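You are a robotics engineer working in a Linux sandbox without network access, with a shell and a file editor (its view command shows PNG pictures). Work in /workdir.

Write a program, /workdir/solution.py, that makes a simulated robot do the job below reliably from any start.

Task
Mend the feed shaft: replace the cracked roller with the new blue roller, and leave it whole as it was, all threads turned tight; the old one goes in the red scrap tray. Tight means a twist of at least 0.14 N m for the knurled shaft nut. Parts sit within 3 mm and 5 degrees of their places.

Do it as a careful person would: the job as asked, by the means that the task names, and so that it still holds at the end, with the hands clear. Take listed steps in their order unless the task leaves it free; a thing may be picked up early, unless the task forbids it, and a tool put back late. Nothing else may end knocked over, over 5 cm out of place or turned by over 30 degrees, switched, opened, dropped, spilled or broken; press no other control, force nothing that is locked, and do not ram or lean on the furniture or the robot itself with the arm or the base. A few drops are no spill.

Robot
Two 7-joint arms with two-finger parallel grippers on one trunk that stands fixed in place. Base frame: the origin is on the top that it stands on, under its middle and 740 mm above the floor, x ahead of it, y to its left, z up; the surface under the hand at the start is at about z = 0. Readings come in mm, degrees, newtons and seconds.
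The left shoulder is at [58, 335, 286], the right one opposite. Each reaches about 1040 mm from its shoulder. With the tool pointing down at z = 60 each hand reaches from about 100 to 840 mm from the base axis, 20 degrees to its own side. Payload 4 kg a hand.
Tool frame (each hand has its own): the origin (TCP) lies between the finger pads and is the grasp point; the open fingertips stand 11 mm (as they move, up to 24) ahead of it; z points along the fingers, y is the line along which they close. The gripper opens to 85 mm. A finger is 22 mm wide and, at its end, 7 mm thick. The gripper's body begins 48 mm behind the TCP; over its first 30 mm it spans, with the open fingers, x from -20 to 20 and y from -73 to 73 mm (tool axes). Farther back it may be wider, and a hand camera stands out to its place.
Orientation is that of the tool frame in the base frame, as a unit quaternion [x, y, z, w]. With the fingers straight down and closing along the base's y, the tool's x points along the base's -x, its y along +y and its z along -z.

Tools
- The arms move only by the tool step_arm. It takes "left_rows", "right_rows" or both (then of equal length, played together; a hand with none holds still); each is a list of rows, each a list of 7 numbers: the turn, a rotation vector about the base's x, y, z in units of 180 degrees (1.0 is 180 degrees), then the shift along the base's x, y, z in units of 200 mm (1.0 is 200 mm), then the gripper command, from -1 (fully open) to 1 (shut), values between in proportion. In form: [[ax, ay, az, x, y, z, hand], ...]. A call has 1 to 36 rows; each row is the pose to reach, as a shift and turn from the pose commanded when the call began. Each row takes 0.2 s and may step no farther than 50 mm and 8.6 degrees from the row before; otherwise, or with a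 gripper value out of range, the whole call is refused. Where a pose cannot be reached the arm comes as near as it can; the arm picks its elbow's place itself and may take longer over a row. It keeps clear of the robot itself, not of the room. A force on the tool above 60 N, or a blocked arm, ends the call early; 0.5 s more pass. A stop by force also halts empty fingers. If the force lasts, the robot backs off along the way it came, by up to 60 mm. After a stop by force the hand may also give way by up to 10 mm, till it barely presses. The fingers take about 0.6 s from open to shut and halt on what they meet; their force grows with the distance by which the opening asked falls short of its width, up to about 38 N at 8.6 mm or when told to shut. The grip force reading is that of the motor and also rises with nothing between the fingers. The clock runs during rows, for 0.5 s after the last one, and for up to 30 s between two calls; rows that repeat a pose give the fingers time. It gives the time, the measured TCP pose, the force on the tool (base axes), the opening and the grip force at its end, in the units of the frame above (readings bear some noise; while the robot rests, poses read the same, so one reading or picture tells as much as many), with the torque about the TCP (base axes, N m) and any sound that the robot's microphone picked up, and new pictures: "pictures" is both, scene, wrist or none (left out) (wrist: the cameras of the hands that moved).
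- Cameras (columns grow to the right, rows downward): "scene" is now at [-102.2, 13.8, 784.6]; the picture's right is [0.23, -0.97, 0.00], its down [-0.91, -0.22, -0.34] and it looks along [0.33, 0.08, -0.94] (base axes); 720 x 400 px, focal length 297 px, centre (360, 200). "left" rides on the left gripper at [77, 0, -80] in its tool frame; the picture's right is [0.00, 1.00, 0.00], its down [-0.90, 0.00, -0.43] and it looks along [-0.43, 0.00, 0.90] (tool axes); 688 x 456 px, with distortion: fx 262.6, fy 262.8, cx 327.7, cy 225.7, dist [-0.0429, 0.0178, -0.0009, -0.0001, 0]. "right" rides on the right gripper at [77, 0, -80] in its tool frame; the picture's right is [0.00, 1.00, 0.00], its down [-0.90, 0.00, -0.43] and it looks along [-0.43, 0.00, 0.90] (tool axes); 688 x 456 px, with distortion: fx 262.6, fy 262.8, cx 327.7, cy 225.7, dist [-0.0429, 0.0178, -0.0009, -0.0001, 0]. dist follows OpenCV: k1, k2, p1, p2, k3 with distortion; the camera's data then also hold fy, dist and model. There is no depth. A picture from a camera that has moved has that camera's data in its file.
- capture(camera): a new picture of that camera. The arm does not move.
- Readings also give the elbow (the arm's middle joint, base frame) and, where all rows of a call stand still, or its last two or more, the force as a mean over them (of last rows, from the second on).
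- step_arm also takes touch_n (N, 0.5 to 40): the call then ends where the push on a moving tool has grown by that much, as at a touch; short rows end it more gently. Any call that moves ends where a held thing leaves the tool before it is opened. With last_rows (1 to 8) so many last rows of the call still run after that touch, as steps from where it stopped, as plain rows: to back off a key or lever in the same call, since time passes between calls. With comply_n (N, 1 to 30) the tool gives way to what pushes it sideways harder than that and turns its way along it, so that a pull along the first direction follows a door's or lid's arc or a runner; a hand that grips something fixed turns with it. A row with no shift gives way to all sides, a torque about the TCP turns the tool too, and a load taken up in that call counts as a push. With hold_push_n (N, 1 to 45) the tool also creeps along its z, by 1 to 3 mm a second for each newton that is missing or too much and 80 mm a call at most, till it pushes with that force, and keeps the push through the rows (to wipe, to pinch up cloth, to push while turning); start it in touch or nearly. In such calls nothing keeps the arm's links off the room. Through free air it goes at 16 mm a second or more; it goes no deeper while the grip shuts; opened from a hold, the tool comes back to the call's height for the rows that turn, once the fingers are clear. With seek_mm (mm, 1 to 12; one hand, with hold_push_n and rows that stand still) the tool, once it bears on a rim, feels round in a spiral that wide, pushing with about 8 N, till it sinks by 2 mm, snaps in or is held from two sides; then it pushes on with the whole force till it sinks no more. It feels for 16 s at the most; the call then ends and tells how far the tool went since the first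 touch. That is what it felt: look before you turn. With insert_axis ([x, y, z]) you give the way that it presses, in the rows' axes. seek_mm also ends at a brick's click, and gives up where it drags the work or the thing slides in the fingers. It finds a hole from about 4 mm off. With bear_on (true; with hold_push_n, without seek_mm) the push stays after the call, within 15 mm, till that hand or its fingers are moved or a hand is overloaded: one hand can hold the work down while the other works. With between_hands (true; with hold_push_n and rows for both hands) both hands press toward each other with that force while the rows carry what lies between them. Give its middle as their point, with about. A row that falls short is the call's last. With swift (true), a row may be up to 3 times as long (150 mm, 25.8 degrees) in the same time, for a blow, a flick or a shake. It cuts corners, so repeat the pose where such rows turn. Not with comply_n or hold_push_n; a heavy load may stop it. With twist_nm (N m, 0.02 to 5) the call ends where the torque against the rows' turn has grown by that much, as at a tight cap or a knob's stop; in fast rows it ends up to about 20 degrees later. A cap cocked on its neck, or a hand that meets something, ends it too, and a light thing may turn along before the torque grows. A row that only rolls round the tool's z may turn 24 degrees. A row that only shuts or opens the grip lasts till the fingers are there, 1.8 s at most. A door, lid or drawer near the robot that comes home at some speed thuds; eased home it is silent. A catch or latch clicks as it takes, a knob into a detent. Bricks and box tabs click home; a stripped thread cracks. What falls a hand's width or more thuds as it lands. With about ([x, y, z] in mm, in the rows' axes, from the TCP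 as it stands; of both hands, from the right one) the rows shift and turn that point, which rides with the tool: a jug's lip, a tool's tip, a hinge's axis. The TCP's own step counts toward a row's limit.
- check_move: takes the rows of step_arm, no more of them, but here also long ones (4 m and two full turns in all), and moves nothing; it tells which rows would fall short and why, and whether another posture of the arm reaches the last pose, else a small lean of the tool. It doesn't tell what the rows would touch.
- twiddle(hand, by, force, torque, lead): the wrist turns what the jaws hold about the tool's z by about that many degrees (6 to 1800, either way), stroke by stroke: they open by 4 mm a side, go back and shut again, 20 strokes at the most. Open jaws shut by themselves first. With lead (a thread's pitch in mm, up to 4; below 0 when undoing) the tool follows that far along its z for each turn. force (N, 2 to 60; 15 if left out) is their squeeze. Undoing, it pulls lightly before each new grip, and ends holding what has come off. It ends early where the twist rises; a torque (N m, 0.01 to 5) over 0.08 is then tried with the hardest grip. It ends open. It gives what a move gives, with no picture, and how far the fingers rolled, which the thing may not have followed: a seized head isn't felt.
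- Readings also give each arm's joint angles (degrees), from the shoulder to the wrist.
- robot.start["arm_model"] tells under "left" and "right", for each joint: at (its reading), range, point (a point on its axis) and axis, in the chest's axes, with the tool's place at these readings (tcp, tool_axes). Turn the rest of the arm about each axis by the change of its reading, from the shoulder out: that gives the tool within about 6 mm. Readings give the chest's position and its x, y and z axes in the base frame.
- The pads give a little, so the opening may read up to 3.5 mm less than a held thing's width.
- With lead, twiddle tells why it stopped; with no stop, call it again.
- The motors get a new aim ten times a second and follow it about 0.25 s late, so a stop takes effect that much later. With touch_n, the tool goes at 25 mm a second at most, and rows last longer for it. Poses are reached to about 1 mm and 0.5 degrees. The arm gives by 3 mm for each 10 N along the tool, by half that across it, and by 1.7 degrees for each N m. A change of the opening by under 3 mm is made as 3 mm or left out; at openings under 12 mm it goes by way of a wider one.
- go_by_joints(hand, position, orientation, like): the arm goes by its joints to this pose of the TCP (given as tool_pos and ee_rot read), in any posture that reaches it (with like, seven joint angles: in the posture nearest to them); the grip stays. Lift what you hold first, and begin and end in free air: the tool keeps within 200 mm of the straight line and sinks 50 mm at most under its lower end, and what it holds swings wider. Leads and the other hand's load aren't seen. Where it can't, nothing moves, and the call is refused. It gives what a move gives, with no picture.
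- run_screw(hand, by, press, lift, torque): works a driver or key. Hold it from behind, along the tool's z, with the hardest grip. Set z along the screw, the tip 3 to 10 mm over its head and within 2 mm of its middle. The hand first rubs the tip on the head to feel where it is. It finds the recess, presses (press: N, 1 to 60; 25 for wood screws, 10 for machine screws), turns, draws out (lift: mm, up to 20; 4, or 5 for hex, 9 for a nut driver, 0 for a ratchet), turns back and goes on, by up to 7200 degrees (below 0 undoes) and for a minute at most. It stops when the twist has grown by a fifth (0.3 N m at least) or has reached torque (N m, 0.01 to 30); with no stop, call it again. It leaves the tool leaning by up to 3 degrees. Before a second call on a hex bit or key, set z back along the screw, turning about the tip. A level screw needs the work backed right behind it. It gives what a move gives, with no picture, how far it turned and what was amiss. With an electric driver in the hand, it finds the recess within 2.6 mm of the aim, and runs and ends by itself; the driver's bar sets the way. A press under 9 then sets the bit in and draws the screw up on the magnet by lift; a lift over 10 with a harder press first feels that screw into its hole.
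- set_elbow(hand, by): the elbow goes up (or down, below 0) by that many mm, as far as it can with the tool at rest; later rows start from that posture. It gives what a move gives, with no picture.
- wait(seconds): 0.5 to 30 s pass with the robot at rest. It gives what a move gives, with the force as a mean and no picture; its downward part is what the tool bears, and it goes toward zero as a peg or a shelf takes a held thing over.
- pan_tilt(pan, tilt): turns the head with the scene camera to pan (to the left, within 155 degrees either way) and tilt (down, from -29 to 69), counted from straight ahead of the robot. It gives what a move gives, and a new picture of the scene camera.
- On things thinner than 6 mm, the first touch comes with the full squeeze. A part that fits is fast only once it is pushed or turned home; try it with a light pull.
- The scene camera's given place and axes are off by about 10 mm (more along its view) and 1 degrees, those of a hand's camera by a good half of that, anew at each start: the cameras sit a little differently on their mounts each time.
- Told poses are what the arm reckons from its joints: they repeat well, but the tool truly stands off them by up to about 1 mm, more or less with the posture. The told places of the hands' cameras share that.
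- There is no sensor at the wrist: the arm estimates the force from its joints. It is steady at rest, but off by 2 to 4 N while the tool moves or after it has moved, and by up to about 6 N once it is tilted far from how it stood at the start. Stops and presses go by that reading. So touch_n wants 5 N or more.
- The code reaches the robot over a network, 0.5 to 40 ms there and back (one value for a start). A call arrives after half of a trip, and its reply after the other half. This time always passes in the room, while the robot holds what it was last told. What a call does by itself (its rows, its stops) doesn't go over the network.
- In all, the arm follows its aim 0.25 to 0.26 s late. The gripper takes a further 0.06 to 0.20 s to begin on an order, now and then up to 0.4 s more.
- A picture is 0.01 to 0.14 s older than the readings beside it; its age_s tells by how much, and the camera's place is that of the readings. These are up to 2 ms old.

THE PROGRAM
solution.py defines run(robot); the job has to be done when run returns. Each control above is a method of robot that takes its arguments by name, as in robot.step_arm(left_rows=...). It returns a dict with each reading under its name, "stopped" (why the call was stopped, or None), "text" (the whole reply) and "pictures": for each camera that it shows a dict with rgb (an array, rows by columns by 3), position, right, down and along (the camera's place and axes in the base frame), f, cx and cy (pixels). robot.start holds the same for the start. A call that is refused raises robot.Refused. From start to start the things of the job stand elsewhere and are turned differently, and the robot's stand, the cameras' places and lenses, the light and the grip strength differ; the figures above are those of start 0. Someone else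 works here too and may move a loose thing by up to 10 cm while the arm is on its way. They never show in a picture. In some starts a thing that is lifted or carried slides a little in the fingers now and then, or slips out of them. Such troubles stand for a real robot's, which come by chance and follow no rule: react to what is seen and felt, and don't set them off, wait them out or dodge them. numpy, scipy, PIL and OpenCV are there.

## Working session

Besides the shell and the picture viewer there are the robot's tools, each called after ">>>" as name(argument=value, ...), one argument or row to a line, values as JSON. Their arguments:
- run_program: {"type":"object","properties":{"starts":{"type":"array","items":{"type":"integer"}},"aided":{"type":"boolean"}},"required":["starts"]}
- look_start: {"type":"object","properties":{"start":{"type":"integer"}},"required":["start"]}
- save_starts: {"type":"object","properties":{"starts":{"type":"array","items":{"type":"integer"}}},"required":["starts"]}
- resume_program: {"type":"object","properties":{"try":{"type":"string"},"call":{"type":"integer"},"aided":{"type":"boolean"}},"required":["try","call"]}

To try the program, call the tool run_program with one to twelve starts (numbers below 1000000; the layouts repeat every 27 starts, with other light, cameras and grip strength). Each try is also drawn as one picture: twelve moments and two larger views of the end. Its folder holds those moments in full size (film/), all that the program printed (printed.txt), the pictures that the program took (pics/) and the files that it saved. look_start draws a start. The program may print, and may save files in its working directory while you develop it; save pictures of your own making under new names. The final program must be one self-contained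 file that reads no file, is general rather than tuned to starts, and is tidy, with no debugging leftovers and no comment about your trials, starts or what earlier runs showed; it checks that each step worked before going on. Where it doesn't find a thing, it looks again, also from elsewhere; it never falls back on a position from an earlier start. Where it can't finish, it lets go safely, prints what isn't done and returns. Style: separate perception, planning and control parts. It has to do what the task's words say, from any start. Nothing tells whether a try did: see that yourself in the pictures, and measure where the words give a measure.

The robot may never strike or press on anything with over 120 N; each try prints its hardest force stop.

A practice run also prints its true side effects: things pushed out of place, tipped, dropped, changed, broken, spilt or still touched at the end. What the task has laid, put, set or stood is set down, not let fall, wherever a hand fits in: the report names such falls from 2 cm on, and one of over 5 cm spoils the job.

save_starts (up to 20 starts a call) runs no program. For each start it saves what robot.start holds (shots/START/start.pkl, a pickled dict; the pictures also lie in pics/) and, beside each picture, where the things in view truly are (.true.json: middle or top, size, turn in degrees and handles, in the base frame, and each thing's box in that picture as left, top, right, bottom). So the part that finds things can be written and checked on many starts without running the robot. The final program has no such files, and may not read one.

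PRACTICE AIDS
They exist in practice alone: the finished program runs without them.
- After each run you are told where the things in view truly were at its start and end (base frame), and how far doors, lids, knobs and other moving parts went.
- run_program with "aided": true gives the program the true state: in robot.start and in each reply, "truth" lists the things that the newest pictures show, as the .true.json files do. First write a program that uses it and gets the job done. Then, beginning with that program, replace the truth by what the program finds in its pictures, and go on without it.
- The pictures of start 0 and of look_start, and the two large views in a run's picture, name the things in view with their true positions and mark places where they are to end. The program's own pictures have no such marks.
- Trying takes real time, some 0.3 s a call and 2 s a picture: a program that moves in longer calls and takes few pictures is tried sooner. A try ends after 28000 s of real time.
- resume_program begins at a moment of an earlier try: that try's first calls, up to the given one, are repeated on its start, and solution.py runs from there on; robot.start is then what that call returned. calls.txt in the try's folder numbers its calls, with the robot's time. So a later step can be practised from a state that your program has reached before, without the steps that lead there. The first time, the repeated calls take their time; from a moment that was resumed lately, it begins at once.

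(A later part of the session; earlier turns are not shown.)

```bash
cd /workdir && ls && ls src dev runs && wc -l src/* && cat src/a_model.py
```

```text
dev
pics
runs
shots
solution.py
src
start0
summ.py
dev:
base.py
base2.py
build.sh
col.py
e1.py
e2.py
e3.py
e4.py
e5.py
e6.py
feas.py
kin.py
ld.py
mc.py
mont.py
mount0.npy
p1.py
short.sh
t1.py
t2.py
t3.py
t4.py
t5.py
t6.py
tail.py
torque.py
util.py

runs:
003_start0
004_start0
005_start0
006_start0
006_start27
006_start54
007_start0
008_start0

src:
a_model.py
b_perception.py
c_planning.py
d_control.py
e_job.py
  333 src/a_model.py
  440 src/b_perception.py
  265 src/c_planning.py
  153 src/d_control.py
  482 src/e_job.py
 1673 total
"""Mend the feed shaft: swap the cracked roller for the spare blue one.

The nut is unscrewed, the parts above the cracked roller are stood on the table, the cracked
roller is set in the scrap tray, and the shaft is built up again with the spare in its place.

The file has five parts: model, perception, planning, control and the job itself.
Lengths are in mm and angles in degrees, in the base frame.

A pose of a hand is an array (x, y, z, azimuth, tilt): the place of its grip point, the
direction in which its camera stands out, and how far its wrist leans that way.
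"""
from dataclasses import dataclass, replace
from functools import cached_property
from typing import Optional

import cv2
import numpy as np
from scipy.optimize import least_squares
from scipy.spatial.transform import Rotation

# ======================================================================================
# Model: the things of the job, the robot's shape and reach, and what stands where
# ======================================================================================


@dataclass(frozen=True)
class Part:
    """A ring that sits on the shaft."""
    name: str
    colour: str
    diameter: float
    height: float
    seat: float            # height of its underside when it is in its place
    finger_gap: float      # the fingertips stay this far above its underside
    hub: float = 0.0       # radius of its white hub, if it has one

    @property
    def opening(self):
        """The jaws' opening for coming at it or letting it go."""
        return self.diameter + 14


NUT = Part("shaft nut", "steel", 28, 12, 171, 2.5)
PULLEY = Part("belt pulley", "green", 34, 12, 158, 2.5)
BUSH = Part("brass bush", "brass", 18, 14, 144, 2.5)
ROLLER = Part("upper roller", "blue", 30, 24, 120, 5, hub=9.8)
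SPACER = Part("long spacer", "black", 16, 34, 86, 7)
CRACKED = Part("cracked roller", "grey", 30, 24, 62, 4, hub=9.8)
SPARE = Part("new roller", "blue", 30, 24, 62, 4, hub=9.8)
STACK = (CRACKED, SPACER, ROLLER, BUSH, PULLEY, NUT)

BORE = 4.2                                  # radius of every part's bore
SHAFT_TOP = 183.0
SHAFT_SHOULDER = 169.0                      # where the threaded end widens to the plain shaft
THREAD_START = 178.5                        # the nut's underside as it rests on the thread
PITCH = 1.25
TABLE = np.array([655.0, 355.0])            # half length, half width
PLATE = np.array([50.0, 35.0, 8.0])         # the same, and the height
TRAY = np.array([65.0, 50.0, 30.0])
TRAY_FLOOR = 4.0
LEAFLET = np.array([210.0, 96.5, 265.0])    # with its stand
LEAFLET_LEAN = 142.0                        # how far the card's top stands behind its foot

HANDS = ("left", "right")
GRIP_AHEAD = 16.0                           # from the TCP along the fingers to the grip point
UP = np.array([0.0, 0.0, 1.0])


def wrap(angle):
    return (angle + 180) % 360 - 180


def heading(angle):
    """Level unit vectors in these directions."""
    a = np.radians(angle)
    return np.stack([np.cos(a), np.sin(a), np.zeros_like(a)], -1)


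def unit(v):
    return v / np.maximum(np.linalg.norm(v, axis=-1, keepdims=True), 1e-9)


def grid(*axes):
    """Every combination of the axes' values, one to a row."""
    return np.stack(np.meshgrid(*map(np.atleast_1d, axes), indexing="ij"), -1).reshape(-1, len(axes)).astype(float)


def placed(places, points):
    """Points of a thing's own frame, with the thing at each of the places (x, y, yaw)."""
    p = np.asarray(places, float)[..., None, :]
    return (p * [1, 1, 0] + points[:, :1] * heading(p[..., 2]) + points[:, 1:2] * heading(p[..., 2] + 90)
            + points[:, 2:] * UP)


def local(points, place):
    """Points in the frame of a thing at the place (x, y, yaw)."""
    return (points - [place[0], place[1], 0]) @ np.stack([heading(place[2]), heading(place[2] + 90), UP], -1)


def tool_frames(poses):
    """The TCP and the tool's axes (as columns) at each pose."""
    poses = np.asarray(poses, float)
    out, tilt = heading(poses[..., 3]), np.radians(poses[..., 4:5])
    x = out * np.cos(tilt) - UP * np.sin(tilt)
    z = -out * np.sin(tilt) - UP * np.cos(tilt)
    return poses[..., :3] - GRIP_AHEAD * z, np.stack([x, np.cross(z, x), z], -1)


def pose_of(tcp, axes):
    """The inverse of tool_frames."""
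    angles = np.arctan2([axes[0, 1], -axes[2, 0]], [-axes[1, 1], -axes[2, 2]])
    return np.r_[tcp + GRIP_AHEAD * axes[:, 2], np.degrees(angles)]


def fingertip_reach(opening):
    """How far the fingertips stand ahead of the grip point."""
    return np.interp(opening, [0, 28, 34, 42, 60, 85], [24.3, 24, 23.4, 22.4, 19.5, 11]) - GRIP_AHEAD


def hand_balls(opening):
    """Balls (x, y, z, radius in the tool frame) that cover the camera and the wrist, and the fingers."""
    tip, half, knuckle = fingertip_reach(opening) + GRIP_AHEAD, opening / 2, 28 + 0.3 * opening
    balls = [(84, 0, -88, 22), (55, 0, -108, 14), (52, 22, -152, 26), (52, -22, -152, 26), (0, 0, -70, 21),
             (0, 0, -118, 40), (0, 0, -165, 46), (0, 0, -215, 46), (0, 0, -262, 46), (0, 0, -310, 56)]
    finger = [(7, half + 3.5, tip - 4, 4.5), (-7, half + 3.5, tip - 4, 4.5), (0, half + 6, tip - 18, 11),
              (0, half + 11, tip - 36, 14), (0, (half + knuckle) / 2 + 8, tip - 58, 19),
              (0, knuckle, -68, 20), (0, 22, -80, 21)]
    return np.array(balls, float), np.array([(x, side * y, z, r) for side in (1, -1) for x, y, z, r in finger])


@dataclass
class Hold:
    """How a part sits in the jaws.

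    It is upright when the tool has this tilt. The middle of its underside then lies `out`
    from the grip point toward the camera's side, and `below` under it.
    """
    part: Part
    tilt: float
    out: float
    below: float

    @classmethod
    def usual(cls, part, tilt):
        t = np.radians(tilt)
        return cls(part, tilt, 0.0, part.finger_gap + fingertip_reach(part.diameter) * np.cos(t) + 11 * abs(np.sin(t)))

    @classmethod
    def righting(cls, part, tilt):
        """A hold for a part that lies on its side; a quarter turn of the wrist to this tilt stands it up."""
        t = np.radians(abs(tilt) - 90)
        over_axis = 2.5 + fingertip_reach(part.diameter) * np.cos(t) + 11 * abs(np.sin(t)) - part.diameter / 2
        return cls(part, tilt, -np.sign(tilt) * max(over_axis, 0), cls.usual(part, tilt).below)

    def pose_lying(self, rest, azimuth):
        """The hand's pose that has this hold on a part that lies along the azimuth."""
        pose = np.array([0, 0, 0, azimuth, self.tilt - 90 * np.sign(self.tilt)])
        return pose + np.r_[rest.centre(self.part) - tool_frames(pose)[1] @ self.in_tool()[0], 0, 0]

    def in_tool(self):
        """The part's centre, from the grip point, and its axis, both in the tool's axes."""
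        axes = tool_frames([0, 0, 0, 0, self.tilt])[1]
        return np.array([self.out, 0, self.part.height / 2 - self.below]) @ axes, UP @ axes

    def pose(self, xy, z, azimuth):
        """The hand's pose that has the part upright over xy with its underside at z."""
        x, y, _ = np.r_[xy[:2], 0] - self.out * heading(azimuth)
        return np.array([x, y, z + self.below, azimuth, self.tilt])

    def base(self, pose):
        """The middle of the part's underside, with the hand at a pose of the hold's tilt."""
        return pose[:3] + self.out * heading(pose[3]) - self.below * UP


@dataclass
class Rest:
    """Where a part is: how high its underside, and the direction of its axis if it lies on its side."""
    xy: np.ndarray
    floor: float = 0.0
    lying: Optional[float] = None
    on_shaft: bool = False

    def centre(self, part):
        return np.r_[self.xy, self.floor + (part.height if self.lying is None else part.diameter) / 2]

    def axis(self):
        return UP if self.lying is None else heading(self.lying)


class Linkage:
    """An arm's reach, reckoned with its elbow straight up."""

    def __init__(self, start, hand):
        model, chest = start["arm_model"][hand], np.array(start["chest axes"])
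        points = start["chest position"] + np.array(list(model["point"]) + [model["tcp"]]) @ chest
        self.shoulder = np.r_[points[0, :2], points[1, 2]]
        self.upper, self.fore, self.tool = (np.linalg.norm(points[j] - points[j + 2]) for j in (1, 3, 5))
        self.limits = np.abs(model["range"]).max(1)
        self.roll_sign = np.sign(np.subtract(model["point"][6], model["tcp"]) @ model["axis"][6])

    def solve(self, poses):
        """The joint angles, the elbow, the wrist, and the room in degrees to the nearest joint limit."""
        tcp, axes = tool_frames(poses)
        wrist = tcp - self.tool * axes[..., 2]
        x, y, z = np.moveaxis(wrist - self.shoulder, -1, 0)
        radius, swing = np.hypot(x, y), np.degrees(np.arctan2(y, x))
        cosine = (radius ** 2 + z ** 2 - self.upper ** 2 - self.fore ** 2) / (2 * self.upper * self.fore)
        bend = np.arccos(np.clip(cosine, -1, 1))
        lean = np.arctan2(radius, z) - np.arctan2(self.fore * np.sin(bend), self.upper + self.fore * np.cos(bend))
        forearm = tool_frames(np.stack([x, y, z, swing, np.degrees(lean + bend)], -1))[1] * [1, -1, -1]
        m = np.swapaxes(forearm, -1, -2) @ axes
        angles = np.degrees(np.stack([np.radians(swing), lean, 0 * lean, bend, np.arctan2(m[..., 1, 2], m[..., 0, 2]),
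                                      np.arccos(np.clip(m[..., 2, 2], -1, 1)),
                                      np.arctan2(m[..., 2, 1], m[..., 2, 0])], -1))
        elbow = self.shoulder + self.upper * (heading(swing) * np.sin(lean)[..., None] + UP * np.cos(lean)[..., None])
        room = np.minimum.reduce([(self.limits - np.abs(angles)).min(-1), angles[..., 3] - 20, (radius - 100) / 4])
        return angles, elbow, wrist, room

    def unwound(self, poses, last_joint=0.0):
        """The same poses, their azimuths counted so that the last joint never has to pass its end."""
        poses = np.array(poses, float)
        middle = self.solve(poses)[0][..., 0] + self.roll_sign * last_joint
        poses[..., 3] = middle + wrap(poses[..., 3] - middle)
        return poses


def to_post(points, xy, radius, top):
    """Signed distance to an upright cylinder; the next two do the same for a box and a rod."""
    out = np.hypot(points[..., 0] - xy[0], points[..., 1] - xy[1]) - radius
    above = points[..., 2] - top
    return np.hypot(np.maximum(out, 0), np.maximum(above, 0)) + np.minimum(np.maximum(out, above), 0)


def to_box(points, place, size, bottom=-50.0):
    p = local(points, place)
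    x, y = np.abs(p[..., 0]) - size[0], np.abs(p[..., 1]) - size[1]
    z = np.maximum(p[..., 2] - size[2], bottom - p[..., 2])
    outside = np.sqrt(np.maximum(x, 0) ** 2 + np.maximum(y, 0) ** 2 + np.maximum(z, 0) ** 2)
    return outside + np.minimum(np.maximum(np.maximum(x, y), z), 0)


def to_rod(points, a, b, radius):
    a, along = np.asarray(a, float), np.subtract(b, a)
    share = np.clip((points - a) @ along / (along @ along), 0, 1)
    return np.linalg.norm(points - a - share[..., None] * along, axis=-1) - radius


class World:
    """What stands where, as far as it is known. Places are (x, y, yaw)."""

    def __init__(self, linkages):
        self.linkages = linkages
        self.table = self.shaft = self.tray = self.leaflet = None
        self.rests = {}         # part: Rest, unless it is held or lost
        self.last_seen = {}     # part: xy, where to begin looking for it
        self.arms = {}          # hand: (elbow, TCP, tool axes)

    def on_shaft(self, height):
        return Rest(self.shaft[:2], height, on_shaft=True)

    def shift(self, by):
        """Move all that is known by this much in x and y."""
        for place in (self.table, self.shaft, self.tray, self.leaflet):
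            place[:2] += by
        for rest in self.rests.values():
            rest.xy = self.shaft[:2] if rest.on_shaft else rest.xy + by

    def distance(self, points, skip=()):
        """Signed distance to the nearest thing, leaving out the parts, hands or names in `skip`."""
        found = [self._to_mast(points), self._to_leaflet(points) - 8, self._to_wall(points)]
        if "tray" not in skip:
            inside = to_box(points, self.tray, [TRAY[0] - 3, TRAY[1] - 3, 500], TRAY_FLOOR - 20)
            found.append(np.maximum(to_box(points, self.tray, TRAY), -inside))
        if "plate" not in skip:
            found.append(to_box(points, self.shaft, PLATE))
        if "shaft" not in skip:
            found += [to_post(points, self.shaft, 27, 46), to_post(points, self.shaft, 8, SHAFT_TOP)]
        for part, rest in self.rests.items():
            if part not in skip and not (rest.on_shaft and "shaft" in skip):
                radius = part.diameter / 2 if rest.lying is None else np.hypot(part.diameter, part.height) / 2
                found.append(to_post(points, rest.xy, radius, 2 * rest.centre(part)[2] - rest.floor))
        for hand, linkage in self.linkages.items():
            found += [to_post(points, linkage.shoulder, 48, 290),
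                      to_rod(points, linkage.shoulder - 36 * UP, linkage.shoulder, 64)]
            if hand not in skip:
                elbow, tcp, axes = self.arms[hand]
                wrist = tcp - linkage.tool * axes[:, 2]
                found += [to_rod(points, linkage.shoulder, elbow, 55), to_rod(points, elbow, wrist, 50),
                          to_rod(points, wrist, tcp - 100 * axes[:, 2], 60),
                          np.linalg.norm(points - tcp - axes @ [15, 0, -60], axis=-1) - 100]
        return np.minimum.reduce(found)

    def inside_table(self, points):
        """How far within the table's edge the points lie."""
        return (TABLE - np.abs(local(points, self.table)[..., :2])).min(-1)

    def floor(self, points):
        """The height of what a part would stand on at these points."""
        low = points * [1, 1, 0]
        return np.select([to_box(low, self.tray, TRAY) < 0, to_box(low, self.shaft, PLATE) < 0],
                         [TRAY_FLOOR, PLATE[2]], 0.0)

    def table_points(self, step, edge):
        """A grid over the table's top that keeps `edge` from its rim."""
        x, y = (np.arange(edge - half, half - edge, step) for half in TABLE)
        return placed(self.table, grid(x, y, 0))

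    def open_table(self, camera, hand):
        """The nearest points of bare table that this hand's camera should have in its picture."""
        points = self.table_points(18, 30)
        points = points[camera.frames(points) & (self.distance(points, HANDS) > 20)]
        points = points[np.argsort(np.linalg.norm(points - camera.position, axis=-1))[:300]]
        return points[self.in_sight(camera.position, points, (hand,))]

    def in_sight(self, eye, points, skip=()):
        """Whether no known thing stands between the eye and each of the points."""
        rays = eye + np.linspace(0.1, 0.97, 36)[:, None, None] * (points - eye)
        return self.distance(rays, skip).min(0) > 0

    @staticmethod
    def _to_mast(points):
        return np.minimum.reduce([to_post(points, (0, 0), 48, 85), to_box(points, (-20, 0, 0), (102, 32, 114), 86),
                                  to_rod(points, (0, 0, 110), (-115, 0, 650), 22)])

    def _to_leaflet(self, points):
        normal = unit(np.array([0, -LEAFLET[2], LEAFLET_LEAN]))
        face = (local(points, self.leaflet) + [0, LEAFLET[1], 0]) @ normal
        return np.maximum(face, to_box(points, self.leaflet, LEAFLET))

    def _to_wall(self, points):
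        """Walls may stand at the table's ends and at its edge behind the leaflet."""
        p = local(points, self.table)
        return np.minimum(TABLE[0] - np.abs(p[..., 0]), TABLE[1] - p[..., 1]) - 10
```

```bash
cd /workdir && cat src/b_perception.py
```

```text
# ======================================================================================
# Perception: shapes of known size are fitted to the colours and edges of the pictures
# ======================================================================================

POOR_FIT, GOOD_FIT = 0.3, 0.5      # the least colour score for a thing that is expected there, and one that isn't
SIGHT = 440.0                      # up to this distance a hand's camera makes out the smallest part


def ramp(x, zero, one):
    return np.clip((x - zero) / (one - zero), 0, 1)


def in_batches(function, rows):
    return np.concatenate([function(rows[i:i + 4000]) for i in range(0, len(rows), 4000)])


def maximise(score, start, spans, steps, rounds=3):
    """The best values and their score: a grid round the start, then finer grids round the best."""
    best, spans, steps = np.array(start, float), np.array(spans, float), np.array(steps, float)
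    for _ in range(rounds):
        counts = np.round(spans / steps)
        trials = best + grid(*(np.arange(-n, n + 1) for n in counts)) * steps
        scores = in_batches(score, trials)
        best, spans, steps = trials[scores.argmax()], np.minimum(spans, steps), steps / 3
    return best, scores.max()


class Camera:
    """A camera's place and lens."""

    def __init__(self, lens, position, axes):
        self.lens, self.position, self.axes = lens, position, axes

    @classmethod
    def of(cls, picture):
        axes = np.stack([picture["right"], picture["down"], picture["along"]], -1).astype(float)
        lens = {key: picture[key] for key in ("f", "fy", "cx", "cy", "dist") if key in picture}
        lens["size"] = np.array(picture["rgb"].shape[1::-1])
        return cls(lens, np.array(picture["position"], float), axes)

    def remounted(self, error):
        """The camera as it truly sits, given its mount's shift and turn in its own axes."""
        turn = Rotation.from_rotvec(error[3:], degrees=True).as_matrix()
        return Camera(self.lens, self.position + self.axes @ error[:3], self.axes @ turn)

    def project(self, points):
        p = (points - self.position) @ self.axes
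        x, y = np.clip(np.moveaxis(p[..., :2] / np.maximum(p[..., 2:], 1e-3), -1, 0), -3, 3)
        k1, k2, p1, p2, _ = self.lens.get("dist", np.zeros(5))
        r = x * x + y * y
        gain = 1 + k1 * r + k2 * r * r
        u = x * gain + 2 * p1 * x * y + p2 * (r + 2 * x * x)
        v = y * gain + 2 * p2 * x * y + p1 * (r + 2 * y * y)
        return np.stack([self.lens["f"] * u + self.lens["cx"],
                         self.lens.get("fy", self.lens["f"]) * v + self.lens["cy"]], -1)

    def frames(self, points, margin=2):
        """Whether the points lie within the picture."""
        pixels = self.project(points)
        return ((pixels > margin) & (pixels < self.lens["size"] - 1 - margin)).all(-1)


class View:
    """A picture. Colours are judged against the table's own, which takes out the light's tint."""

    def __init__(self, picture, camera, table_points, fingers=()):
        self.camera = camera
        self.rgb = cv2.GaussianBlur(picture["rgb"][..., :3].astype(np.float32), (0, 0), 0.8) + 4
        self.free = np.ones(self.rgb.shape[:2], np.float32)
        for *centre, radius in fingers:
            depth = (centre - camera.position) @ camera.axes[:, 2]
            if depth > 2 * radius:
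                u, v = camera.project(np.array(centre))
                cv2.circle(self.free, (int(u), int(v)), int(radius * camera.lens["f"] / depth), 0, -1)
        shown = table_points[self.sample(self.free, table_points) > 0.99]
        colours = self.sample(self.rgb, shown) if len(shown) > 20 else self.rgb[self.free > 0]
        self.table_colour = np.median(colours, 0)
        self._maps = {}

    def sample(self, image, points):
        """The image's values at these points of the room; 0 outside the picture."""
        return self.sample_pixels(image, self.camera.project(points))

    @staticmethod
    def sample_pixels(image, pixels):
        flat = pixels.reshape(-1, 2).astype(np.float32)
        padded = np.resize(flat, (len(flat) // 1024 + 1, 1024, 2)) if len(flat) else np.zeros((1, 1, 2), np.float32)
        values = cv2.remap(image, padded, None, cv2.INTER_LINEAR).reshape(-1, *image.shape[2:])
        return values[:len(flat)].reshape(pixels.shape[:-1] + image.shape[2:])

    @cached_property
    def tones(self):
        """Redness, blueness and lightness beside the table's, as logarithms."""
        r, g, b = np.moveaxis(np.log(self.rgb / self.table_colour), -1, 0)
        return cv2.GaussianBlur(r - g, (0, 0), 0.8), cv2.GaussianBlur(b - g, (0, 0), 0.8), g

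    @cached_property
    def slopes(self):
        image = self.rgb / self.table_colour
        return cv2.Sobel(image, -1, 1, 0, scale=1 / 8), cv2.Sobel(image, -1, 0, 1, scale=1 / 8)

    def colour(self, name):
        """How much each pixel looks like this colour, from 0 to 1."""
        if name not in self._maps:
            red, blue, light = self.tones
            tests = {
                "table": [(red, -0.06, -0.03), (red, 0.2, 0.12), (blue, 0.12, 0.06), (blue, -0.25, -0.15),
                          (light, -1.6, -1.2)],
                "card": [(red, 0, -0.04), (red, -0.25, -0.18), (blue, 0.1, 0.15), (light, -0.6, -0.3)],
                "plate": [(red, -0.08, -0.14), (red, -0.5, -0.4), (blue, 0.15, 0.25), (light, 0.3, 0.1)],
                "red": [(red, 0.35, 0.55), (blue, -0.25, -0.1)],
                "blue": [(red, -0.28, -0.42), (blue, 0.25, 0.4)],
                "green": [(red, -0.22, -0.36), (blue, 0.25, 0.12)],
                "brass": [(red, -0.15, -0.05), (red, 0.55, 0.4), (blue, -0.14, -0.26)],
                "steel": [(red, 0, -0.05), (red, -0.32, -0.24), (blue, 0.1, 0.2), (light, -1.1, -0.7)],
                "grey": [(red, 0.45, 0.3), (red, -0.25, -0.15), (blue, 0.04, 0.1), (light, -1.5, -1.1)],
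                "dark": [(light, -0.5, -0.9)],
                "black": [(red, -0.35, -0.25), (red, 0.3, 0.2), (blue, -0.35, -0.2), (light, -0.8, -1.2)],
            }[name]
            self._maps[name] = np.prod([ramp(*test) for test in tests], 0).astype(np.float32)
        return self._maps[name]

    def shows(self, name, points):
        return self.sample(self.colour(name), points)

    def edge(self, points, tangents):
        """How strong an edge runs through each point in the given direction."""
        pixels = self.camera.project(points)
        along = unit(self.camera.project(points + 0.3 * tangents) - pixels)
        across = sum(sign * self.sample_pixels(slope, pixels) * along[..., k:k + 1]
                     for sign, slope, k in zip((1, -1), self.slopes, (1, 0)))
        return np.sqrt(np.linalg.norm(across, axis=-1))


def circle(radius, z, start=0, end=360, count=20):
    """Points on an arc round the z axis."""
    return radius * heading(np.linspace(start, end, count, endpoint=end - start < 360)) + z * UP


def outline(size, out, z, count=9):
    """Points along the sides of a level rectangle, moved outward by `out`."""
    x, y = (np.linspace(8 - half, half - 8, count) for half in size[:2])
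    return np.vstack([grid(x, [-size[1] - out, size[1] + out], z), grid([-size[0] - out, size[0] + out], y, z)])


def score_table(view, places, margin):
    inner, outer = (placed(places, outline(TABLE + out, 0, 0, 24)) for out in (-margin, margin))
    filling = placed(places, grid(np.linspace(-0.9, 0.9, 9) * TABLE[0], np.linspace(-0.85, 0.85, 5) * TABLE[1], 0))
    rim = (view.shows("table", inner) - view.shows("table", outer)) * view.sample(view.free, outer)
    return rim.mean(-1) + (view.shows("table", filling) - 0.5 * view.sample(view.free, filling)).mean(-1)


def score_shaft(view, xy):
    """How well a green pulley, over a blue roller, on the grey plate, shows at each xy."""
    toward = view.camera.position[:2] - xy
    places = np.c_[xy, np.degrees(np.arctan2(toward[:, 1], toward[:, 0]))]
    pulley = np.vstack([circle(16.5, z, -70, 70, 7) for z in (161, 167)])
    roller = np.vstack([circle(15, z, -60, 60, 5) for z in (123, 130)])
    green, blue, plate = (view.shows(name, placed(places, points)).mean(-1) for name, points in
                          (("green", pulley), ("blue", roller), ("plate", circle(31, PLATE[2], -100, 100, 9))))
    return np.sqrt(green) * (blue + plate) / 2


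def score_plate(view, places):
    inner, outer = (placed(places, outline(PLATE, out, PLATE[2] / 2)) for out in (-5, 5))
    return (view.shows("plate", inner) * (1 - view.shows("plate", outer))).mean(-1)


def score_tray(view, places):
    """How well the red stops at the tray's rim, as far as that is in the picture."""
    inner, outer, foot = (placed(places, outline(TRAY, *at)) for at in ((-4, TRAY[2]), (4, TRAY[2]), (4, 0)))
    free = view.sample(view.free, inner) * view.sample(view.free, outer)
    step = view.shows("red", inner) - np.minimum(view.shows("red", outer), view.shows("red", foot))
    return (step * free).sum(-1) / np.maximum(free.sum(-1), 0.5 * free.shape[-1])


def score_leaflet(view, places, margin):
    """How well the card's face shows at each place, with the table beside its foot and its sides."""
    length = np.hypot(LEAFLET_LEAN, LEAFLET[2])

    def on_card(across_and_up):
        across, share = across_and_up[:, 0], across_and_up[:, 1] / length
        return placed(places, np.stack([across, share * LEAFLET_LEAN - LEAFLET[1], share * LEAFLET[2]], -1))

    def rim(out):
        across, up = np.linspace(-190, 190, 14), np.linspace(15, length - 15, 9)
        return on_card(np.vstack([grid(across, -out), grid([-LEAFLET[0] - out, LEAFLET[0] + out], up),
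                                  grid(across[::2], length + out)]))

    inner, outer = rim(-margin), rim(margin)
    beside = view.shows("table", outer) + 0.5 * view.sample(view.free, outer) * (1 - view.shows("card", outer))
    return (view.shows("card", inner) * beside - view.shows("table", inner)).mean(-1)


def best_place(score, spots, yaws, spans, steps):
    """The best of the spots at any of the yaws, refined, and its score."""
    trials = np.array([(*spot[:2], yaw) for spot in spots for yaw in yaws]).reshape(-1, 3)
    if len(trials) == 0:
        return None, 0.0
    return maximise(score, trials[in_batches(score, trials).argmax()], spans, steps)


def find_tray(view, world):
    spots = world.table_points(10, 30)
    spots = spots[view.shows("red", spots + 20 * UP) > 0.3]
    return best_place(lambda p: score_tray(view, p), spots, range(0, 180, 10), (9, 9, 9), (3, 3, 3))


def survey(views, world):
    """Fill in the table from all the wide views, and the things on it from the first. Tells whether they were found."""
    view, table = views[0], (250, 0, 0)
    for margin, spans, steps in ((40, (300, 420, 90), (50, 60, 6)), (12, (40, 40, 4), (10, 10, 1))):
        table = maximise(lambda p: sum(score_table(v, p, margin) for v in views), table, spans, steps, 2)[0]
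    world.table = table
    shaft, shaft_fit = best_place(lambda p: score_shaft(view, p[:, :2]), world.table_points(6, 30), [0],
                                  (6, 6, 0), (2, 2, 1))
    tray, tray_fit = find_tray(view, world)
    spots = world.table_points(16, 50)
    leaflet, leaflet_fit = best_place(lambda p: score_leaflet(view, p, 16),
                                      spots[view.shows("card", spots + LEAFLET[2] / 2 * UP) > 0.3],
                                      range(-180, 180, 6), (12, 12, 6), (6, 6, 2))
    if shaft_fit < 0.25 or min(tray_fit, leaflet_fit) < 0.4:
        return False
    world.shaft = maximise(lambda p: score_plate(view, p), shaft, (6, 6, 90), (3, 3, 6))[0]
    world.tray = tray
    world.leaflet = maximise(lambda p: score_leaflet(view, p, 6), leaflet, (16, 16, 4), (4, 4, 1))[0]
    world.table[2] += 180 * (abs(wrap(leaflet[2] - world.table[2])) > 90)
    world.rests = {part: world.on_shaft(part.seat) for part in STACK}
    return True


def glimpse_spare(view, world):
    """The xy of a lone bluish speck of a roller's size in a wide view; None if there is none."""
    spots = world.table_points(5, 30) + SPARE.height / 2 * UP
    speck = view.sample(ramp(view.tones[1], 0.1, 0.3), spots[:, None] + circle(9, 0, count=8)).mean(-1)
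    scores = speck * view.shows("table", spots[:, None] + circle(30, 0)).mean(-1)
    order = np.flatnonzero(scores > 0.6)
    order = order[world.in_sight(view.camera.position, spots[order] + 10 * UP, HANDS)]
    return spots[order[scores[order].argmax()], :2] if len(order) else None


def refine_survey(views, world):
    """Correct the plate's turn and the places of the tray and the spare from the views of a hand's camera."""
    world.shaft[2] = maximise(lambda p: sum(score_plate(v, p) for v in views), world.shaft, (0, 0, 12), (1, 1, 3))[0][2]
    fits = [maximise(lambda p: score_tray(view, p), world.tray, (18, 18, 6), (3, 3, 2), 2) for view in views]
    tray, fit = max(fits, key=lambda found: found[1])
    if fit > 0.7:
        world.tray = tray
    found = [(rest, view.camera.position) for view in views for rest in [find_part(view, world, SPARE)] if rest]
    if found:
        world.rests[SPARE] = min(found, key=lambda pair: np.linalg.norm(pair[0].centre(SPARE) - pair[1]))[0]


def part_points(view, centres, axes, points):
    """A part's own points at each centre: x faces the camera, and z leaves the end that the camera sees."""
    toward = view.camera.position - centres
    up = axes * np.where((toward * axes).sum(-1, keepdims=True) < 0, -1, 1)
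    front = unit(toward - up * (toward * up).sum(-1, keepdims=True))
    return centres[:, None] + points @ np.stack([front, np.cross(up, front), up], -2)


def score_colours(view, part, centres, axes=UP):
    """How well the part's colour fills its shape at each centre, and stops at its outline and its bore."""
    radius, half = part.diameter / 2, part.height / 2
    margin = max(2.0, 2 * np.linalg.norm(view.camera.position - centres.mean(0)) / view.camera.lens["f"])

    def sample(points, shade=False):
        points = part_points(view, centres, axes, points)
        free, shown = view.sample(view.free, points), view.shows(part.colour, points)
        return free * (np.maximum(shown, view.shows("dark", points)) if shade else shown), free

    def share(points, shade=False):
        shown, free = sample(points, shade)
        return shown.sum(-1) / np.maximum(free.sum(-1), 0.6 * len(points))

    face = circle((max(part.hub, BORE) + radius) / 2, half, count=12)
    side = np.vstack([circle(radius, z * half, -55, 55, 5) for z in (-0.6, 0, 0.6)])
    body = 0.7 * np.maximum(share(face), share(side)) + 0.3 * share(np.vstack([face, side]), shade=True)
    ends = np.minimum(*(sample(circle(radius + margin, z * (half + margin / 2), count=16))[0] for z in (1, -1)))
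    flanks = sample(grid(0, [-radius - margin, radius + margin], np.array([-0.6, 0, 0.6]) * half))[0]
    bore = 0 if part.colour == "black" else share(circle(BORE / 3, half, count=4))
    return body - np.c_[ends, flanks].mean(-1) - 0.4 * bore


def score_edges(view, part, centres, axes=UP):
    """How strong the edges of the part's bore, hub, rim, foot and flanks are at each centre."""
    radius, half = part.diameter / 2 - 0.5, part.height / 2

    def strength(points, tangents):
        at, ahead = (part_points(view, centres, axes, p) for p in (points, points + tangents))
        return (view.edge(at, ahead - at) * view.sample(view.free, at)).mean(-1)

    def ring(r, z, *arc):
        points = circle(r, z, *arc)
        return strength(points, np.cross(UP, points) / r)

    found = [ring(BORE, half), ring(radius, half), ring(radius, -half, -70, 70, 9) / 2,
             strength(grid(0, [-radius, radius], np.linspace(-0.7, 0.7, 4) * half), UP) / 2]
    return sum(found) + (ring(part.hub, half) if part.hub else 0)


def fit_part(view, part, centre, directions, span, axis=UP):
    """The part's centre within `span` of a guess along the directions, and how well its colours fit there."""
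    directions = np.array(directions, float)

    def score(colour_weight):
        def at(offsets):
            centres = centre + offsets @ directions
            return colour_weight * score_colours(view, part, centres, axis) + score_edges(view, part, centres, axis)
        return at

    ones = np.ones(len(directions))
    offset = maximise(score(2.0), 0 * ones, span * ones, 1.2 * ones, 1)[0]
    found = centre + maximise(score(0.3), offset, 2 * ones, 0.5 * ones, 3)[0] @ directions
    return found, score_colours(view, part, found[None], axis)[0]


def find_part(view, world, part, near=None, radius=140):
    """Where the part stands or lies, near a place or anywhere in the picture; None if it does not show."""
    spots = world.table_points(4, 5)
    if near is not None:
        spots = spots[np.linalg.norm(spots[:, :2] - near, axis=-1) < radius]
    spots = spots[view.camera.frames(spots, 8) & (np.linalg.norm(spots - view.camera.position, axis=-1) < 1.2 * SIGHT)]
    spots = spots + world.floor(spots)[:, None] * UP
    glimpse = view.shows(part.colour, spots[:, None] + circle(part.diameter / 3, part.height * 0.8, count=6))
    spots = spots[(glimpse.sum(-1) > 1) & (world.distance(spots + 12 * UP, (part, "plate", *HANDS)) > 3)]
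    best, best_score = None, 0.0
    for lying in [None] + list(range(0, 180, 15)) if len(spots) else []:
        rest = Rest(np.zeros(2), 0.0, lying)
        centres = spots + rest.centre(part)
        scores = in_batches(lambda c: score_colours(view, part, c, rest.axis()), centres)
        order = np.argsort(-scores)[:60]
        order = order[(scores[order] > 0.3) & world.in_sight(view.camera.position, centres[order], (part, *HANDS))]
        if len(order):
            rest, fit = refit(view, part, Rest(spots[order[0], :2], spots[order[0], 2], lying), 4)
            score = fit + score_edges(view, part, rest.centre(part)[None], rest.axis())[0] + 0.1 * (lying is None)
            if fit > GOOD_FIT and score > best_score:
                best, best_score = rest, score
    return best


def refit(view, part, rest, span):
    """The part's rest as this picture shows it, within `span` of the given one, and how well it fits."""
    centre, fit = fit_part(view, part, rest.centre(part), np.eye(3)[:2], span, rest.axis())
    lying = rest.lying
    if lying is not None:
        def score(trials):
            centres, axes = np.c_[trials[:, :2], np.full(len(trials), centre[2])], heading(trials[:, 2])
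            return score_colours(view, part, centres, axes) + score_edges(view, part, centres, axes)

        *xy, lying = maximise(score, (*centre[:2], lying), (1.5, 1.5, 9), (0.75, 0.75, 3), 2)[0]
        centre = np.array(xy)
    return Rest(centre[:2], rest.floor, lying, rest.on_shaft), fit


def is_bare(view, points):
    """Whether the picture shows nothing but the table at these points, leaving out hidden ones."""
    free = view.sample(view.free, points)
    return ((1 - view.shows("table", points)) * free).sum() <= 0.06 * len(points)


def fit_mount(views, part, rest):
    """How a hand's camera sits off its told place, from several views of a part; and the part's xy.

    Each view is fitted by itself. The error of the mount is what brings them to agree.
    """
    told = [view.camera for view in views]
    centre, values = rest.centre(part), np.zeros(9)
    for span in (16, 4):
        sightings = []
        for view, camera in zip(views, told):
            view.camera = camera.remounted(values[:6])
            found, fit = fit_part(view, part, centre + values[6:], np.eye(3)[:2], span, rest.axis())
            if fit > POOR_FIT:
                sightings.append((camera, view.camera.project(found)))
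        if len(sightings) < 3:
            return None

        def misfit(v):
            pixels = [camera.remounted(v[:6]).project(centre + v[6:]) - seen for camera, seen in sightings]
            return np.r_[np.ravel(pixels) / 0.5, v[:3] / 5, v[3:6] / 0.6, v[8] / 0.7]

        solution = least_squares(misfit, values, loss="soft_l1", f_scale=2)
        values = solution.x
    for view, camera in zip(views, told):
        view.camera = camera.remounted(values[:6])
    if np.median(np.abs(solution.fun[:2 * len(sightings)])) > 3:
        return None
    return values[:6], centre[:2] + values[6:8]


def find_shaft_top(view, near):
    """The xy of the nut over the pulley, within 50 mm of a guess; None if they do not show."""
    def colours(xy):
        return [score_colours(view, part, np.c_[xy, np.full(len(xy), part.seat + part.height / 2)]) for part in (NUT, PULLEY)]

    def score(xy):
        return sum(colours(xy)) + score_edges(view, NUT, np.c_[xy, np.full(len(xy), NUT.seat + NUT.height / 2)])

    xy = maximise(score, near, (50, 50), (1.5, 1.5), 2)[0]
    return xy if np.min(colours(xy[None])) > 0.2 else None


def find_on_shaft(view, world, part, lowest):
    """The height of a part's underside on the shaft, at `lowest` or above; None if it does not show there."""
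    span = (SHAFT_TOP - lowest) / 2 + 2
    centre = np.r_[world.shaft[:2], (SHAFT_TOP + lowest + part.height) / 2]
    centre = fit_part(view, part, centre, [UP], span)[0]
    if fit_part(view, part, centre, np.eye(3)[:2], 1)[1] < POOR_FIT:
        return None
    height = centre[2] - part.height / 2
    return lowest if height < lowest + 5 and part is not NUT else height


def fit_held(view, hold, pose):
    """How far out from the grip point, and how far up, the held part's centre shows."""
    directions = np.array([heading(pose[3]), UP])
    centre = fit_part(view, hold.part, hold.base(pose) + hold.part.height / 2 * UP, directions, 9)[0]
    return directions @ (centre - pose[:3])


def in_view(view, world, points, skip=()):
    """Whether the points are in the picture, near enough, and hidden by no finger or known thing."""
    return (view.camera.frames(points, 15) & (view.sample(view.free, points) > 0.99)
            & (np.linalg.norm(points - view.camera.position, axis=-1) < SIGHT)
            & world.in_sight(view.camera.position, points, (*HANDS, *skip)))


def has_gone(view, world, part):
    """Whether the view shows bare table where a part should be."""
    points = world.rests[part].centre(part) + circle(part.diameter / 4, part.height / 4, count=12)
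    return in_view(view, world, points, (part, "tray")).all() and view.shows("table", points).mean() > 0.85


def tray_has_moved(view, world):
    """Whether the view shows bare table where some of the tray should be."""
    points = placed(world.tray, outline(TRAY, -9, TRAY[2] - 4))
    return (view.shows("table", points) * in_view(view, world, points, ("tray",))).mean() > 0.15
```

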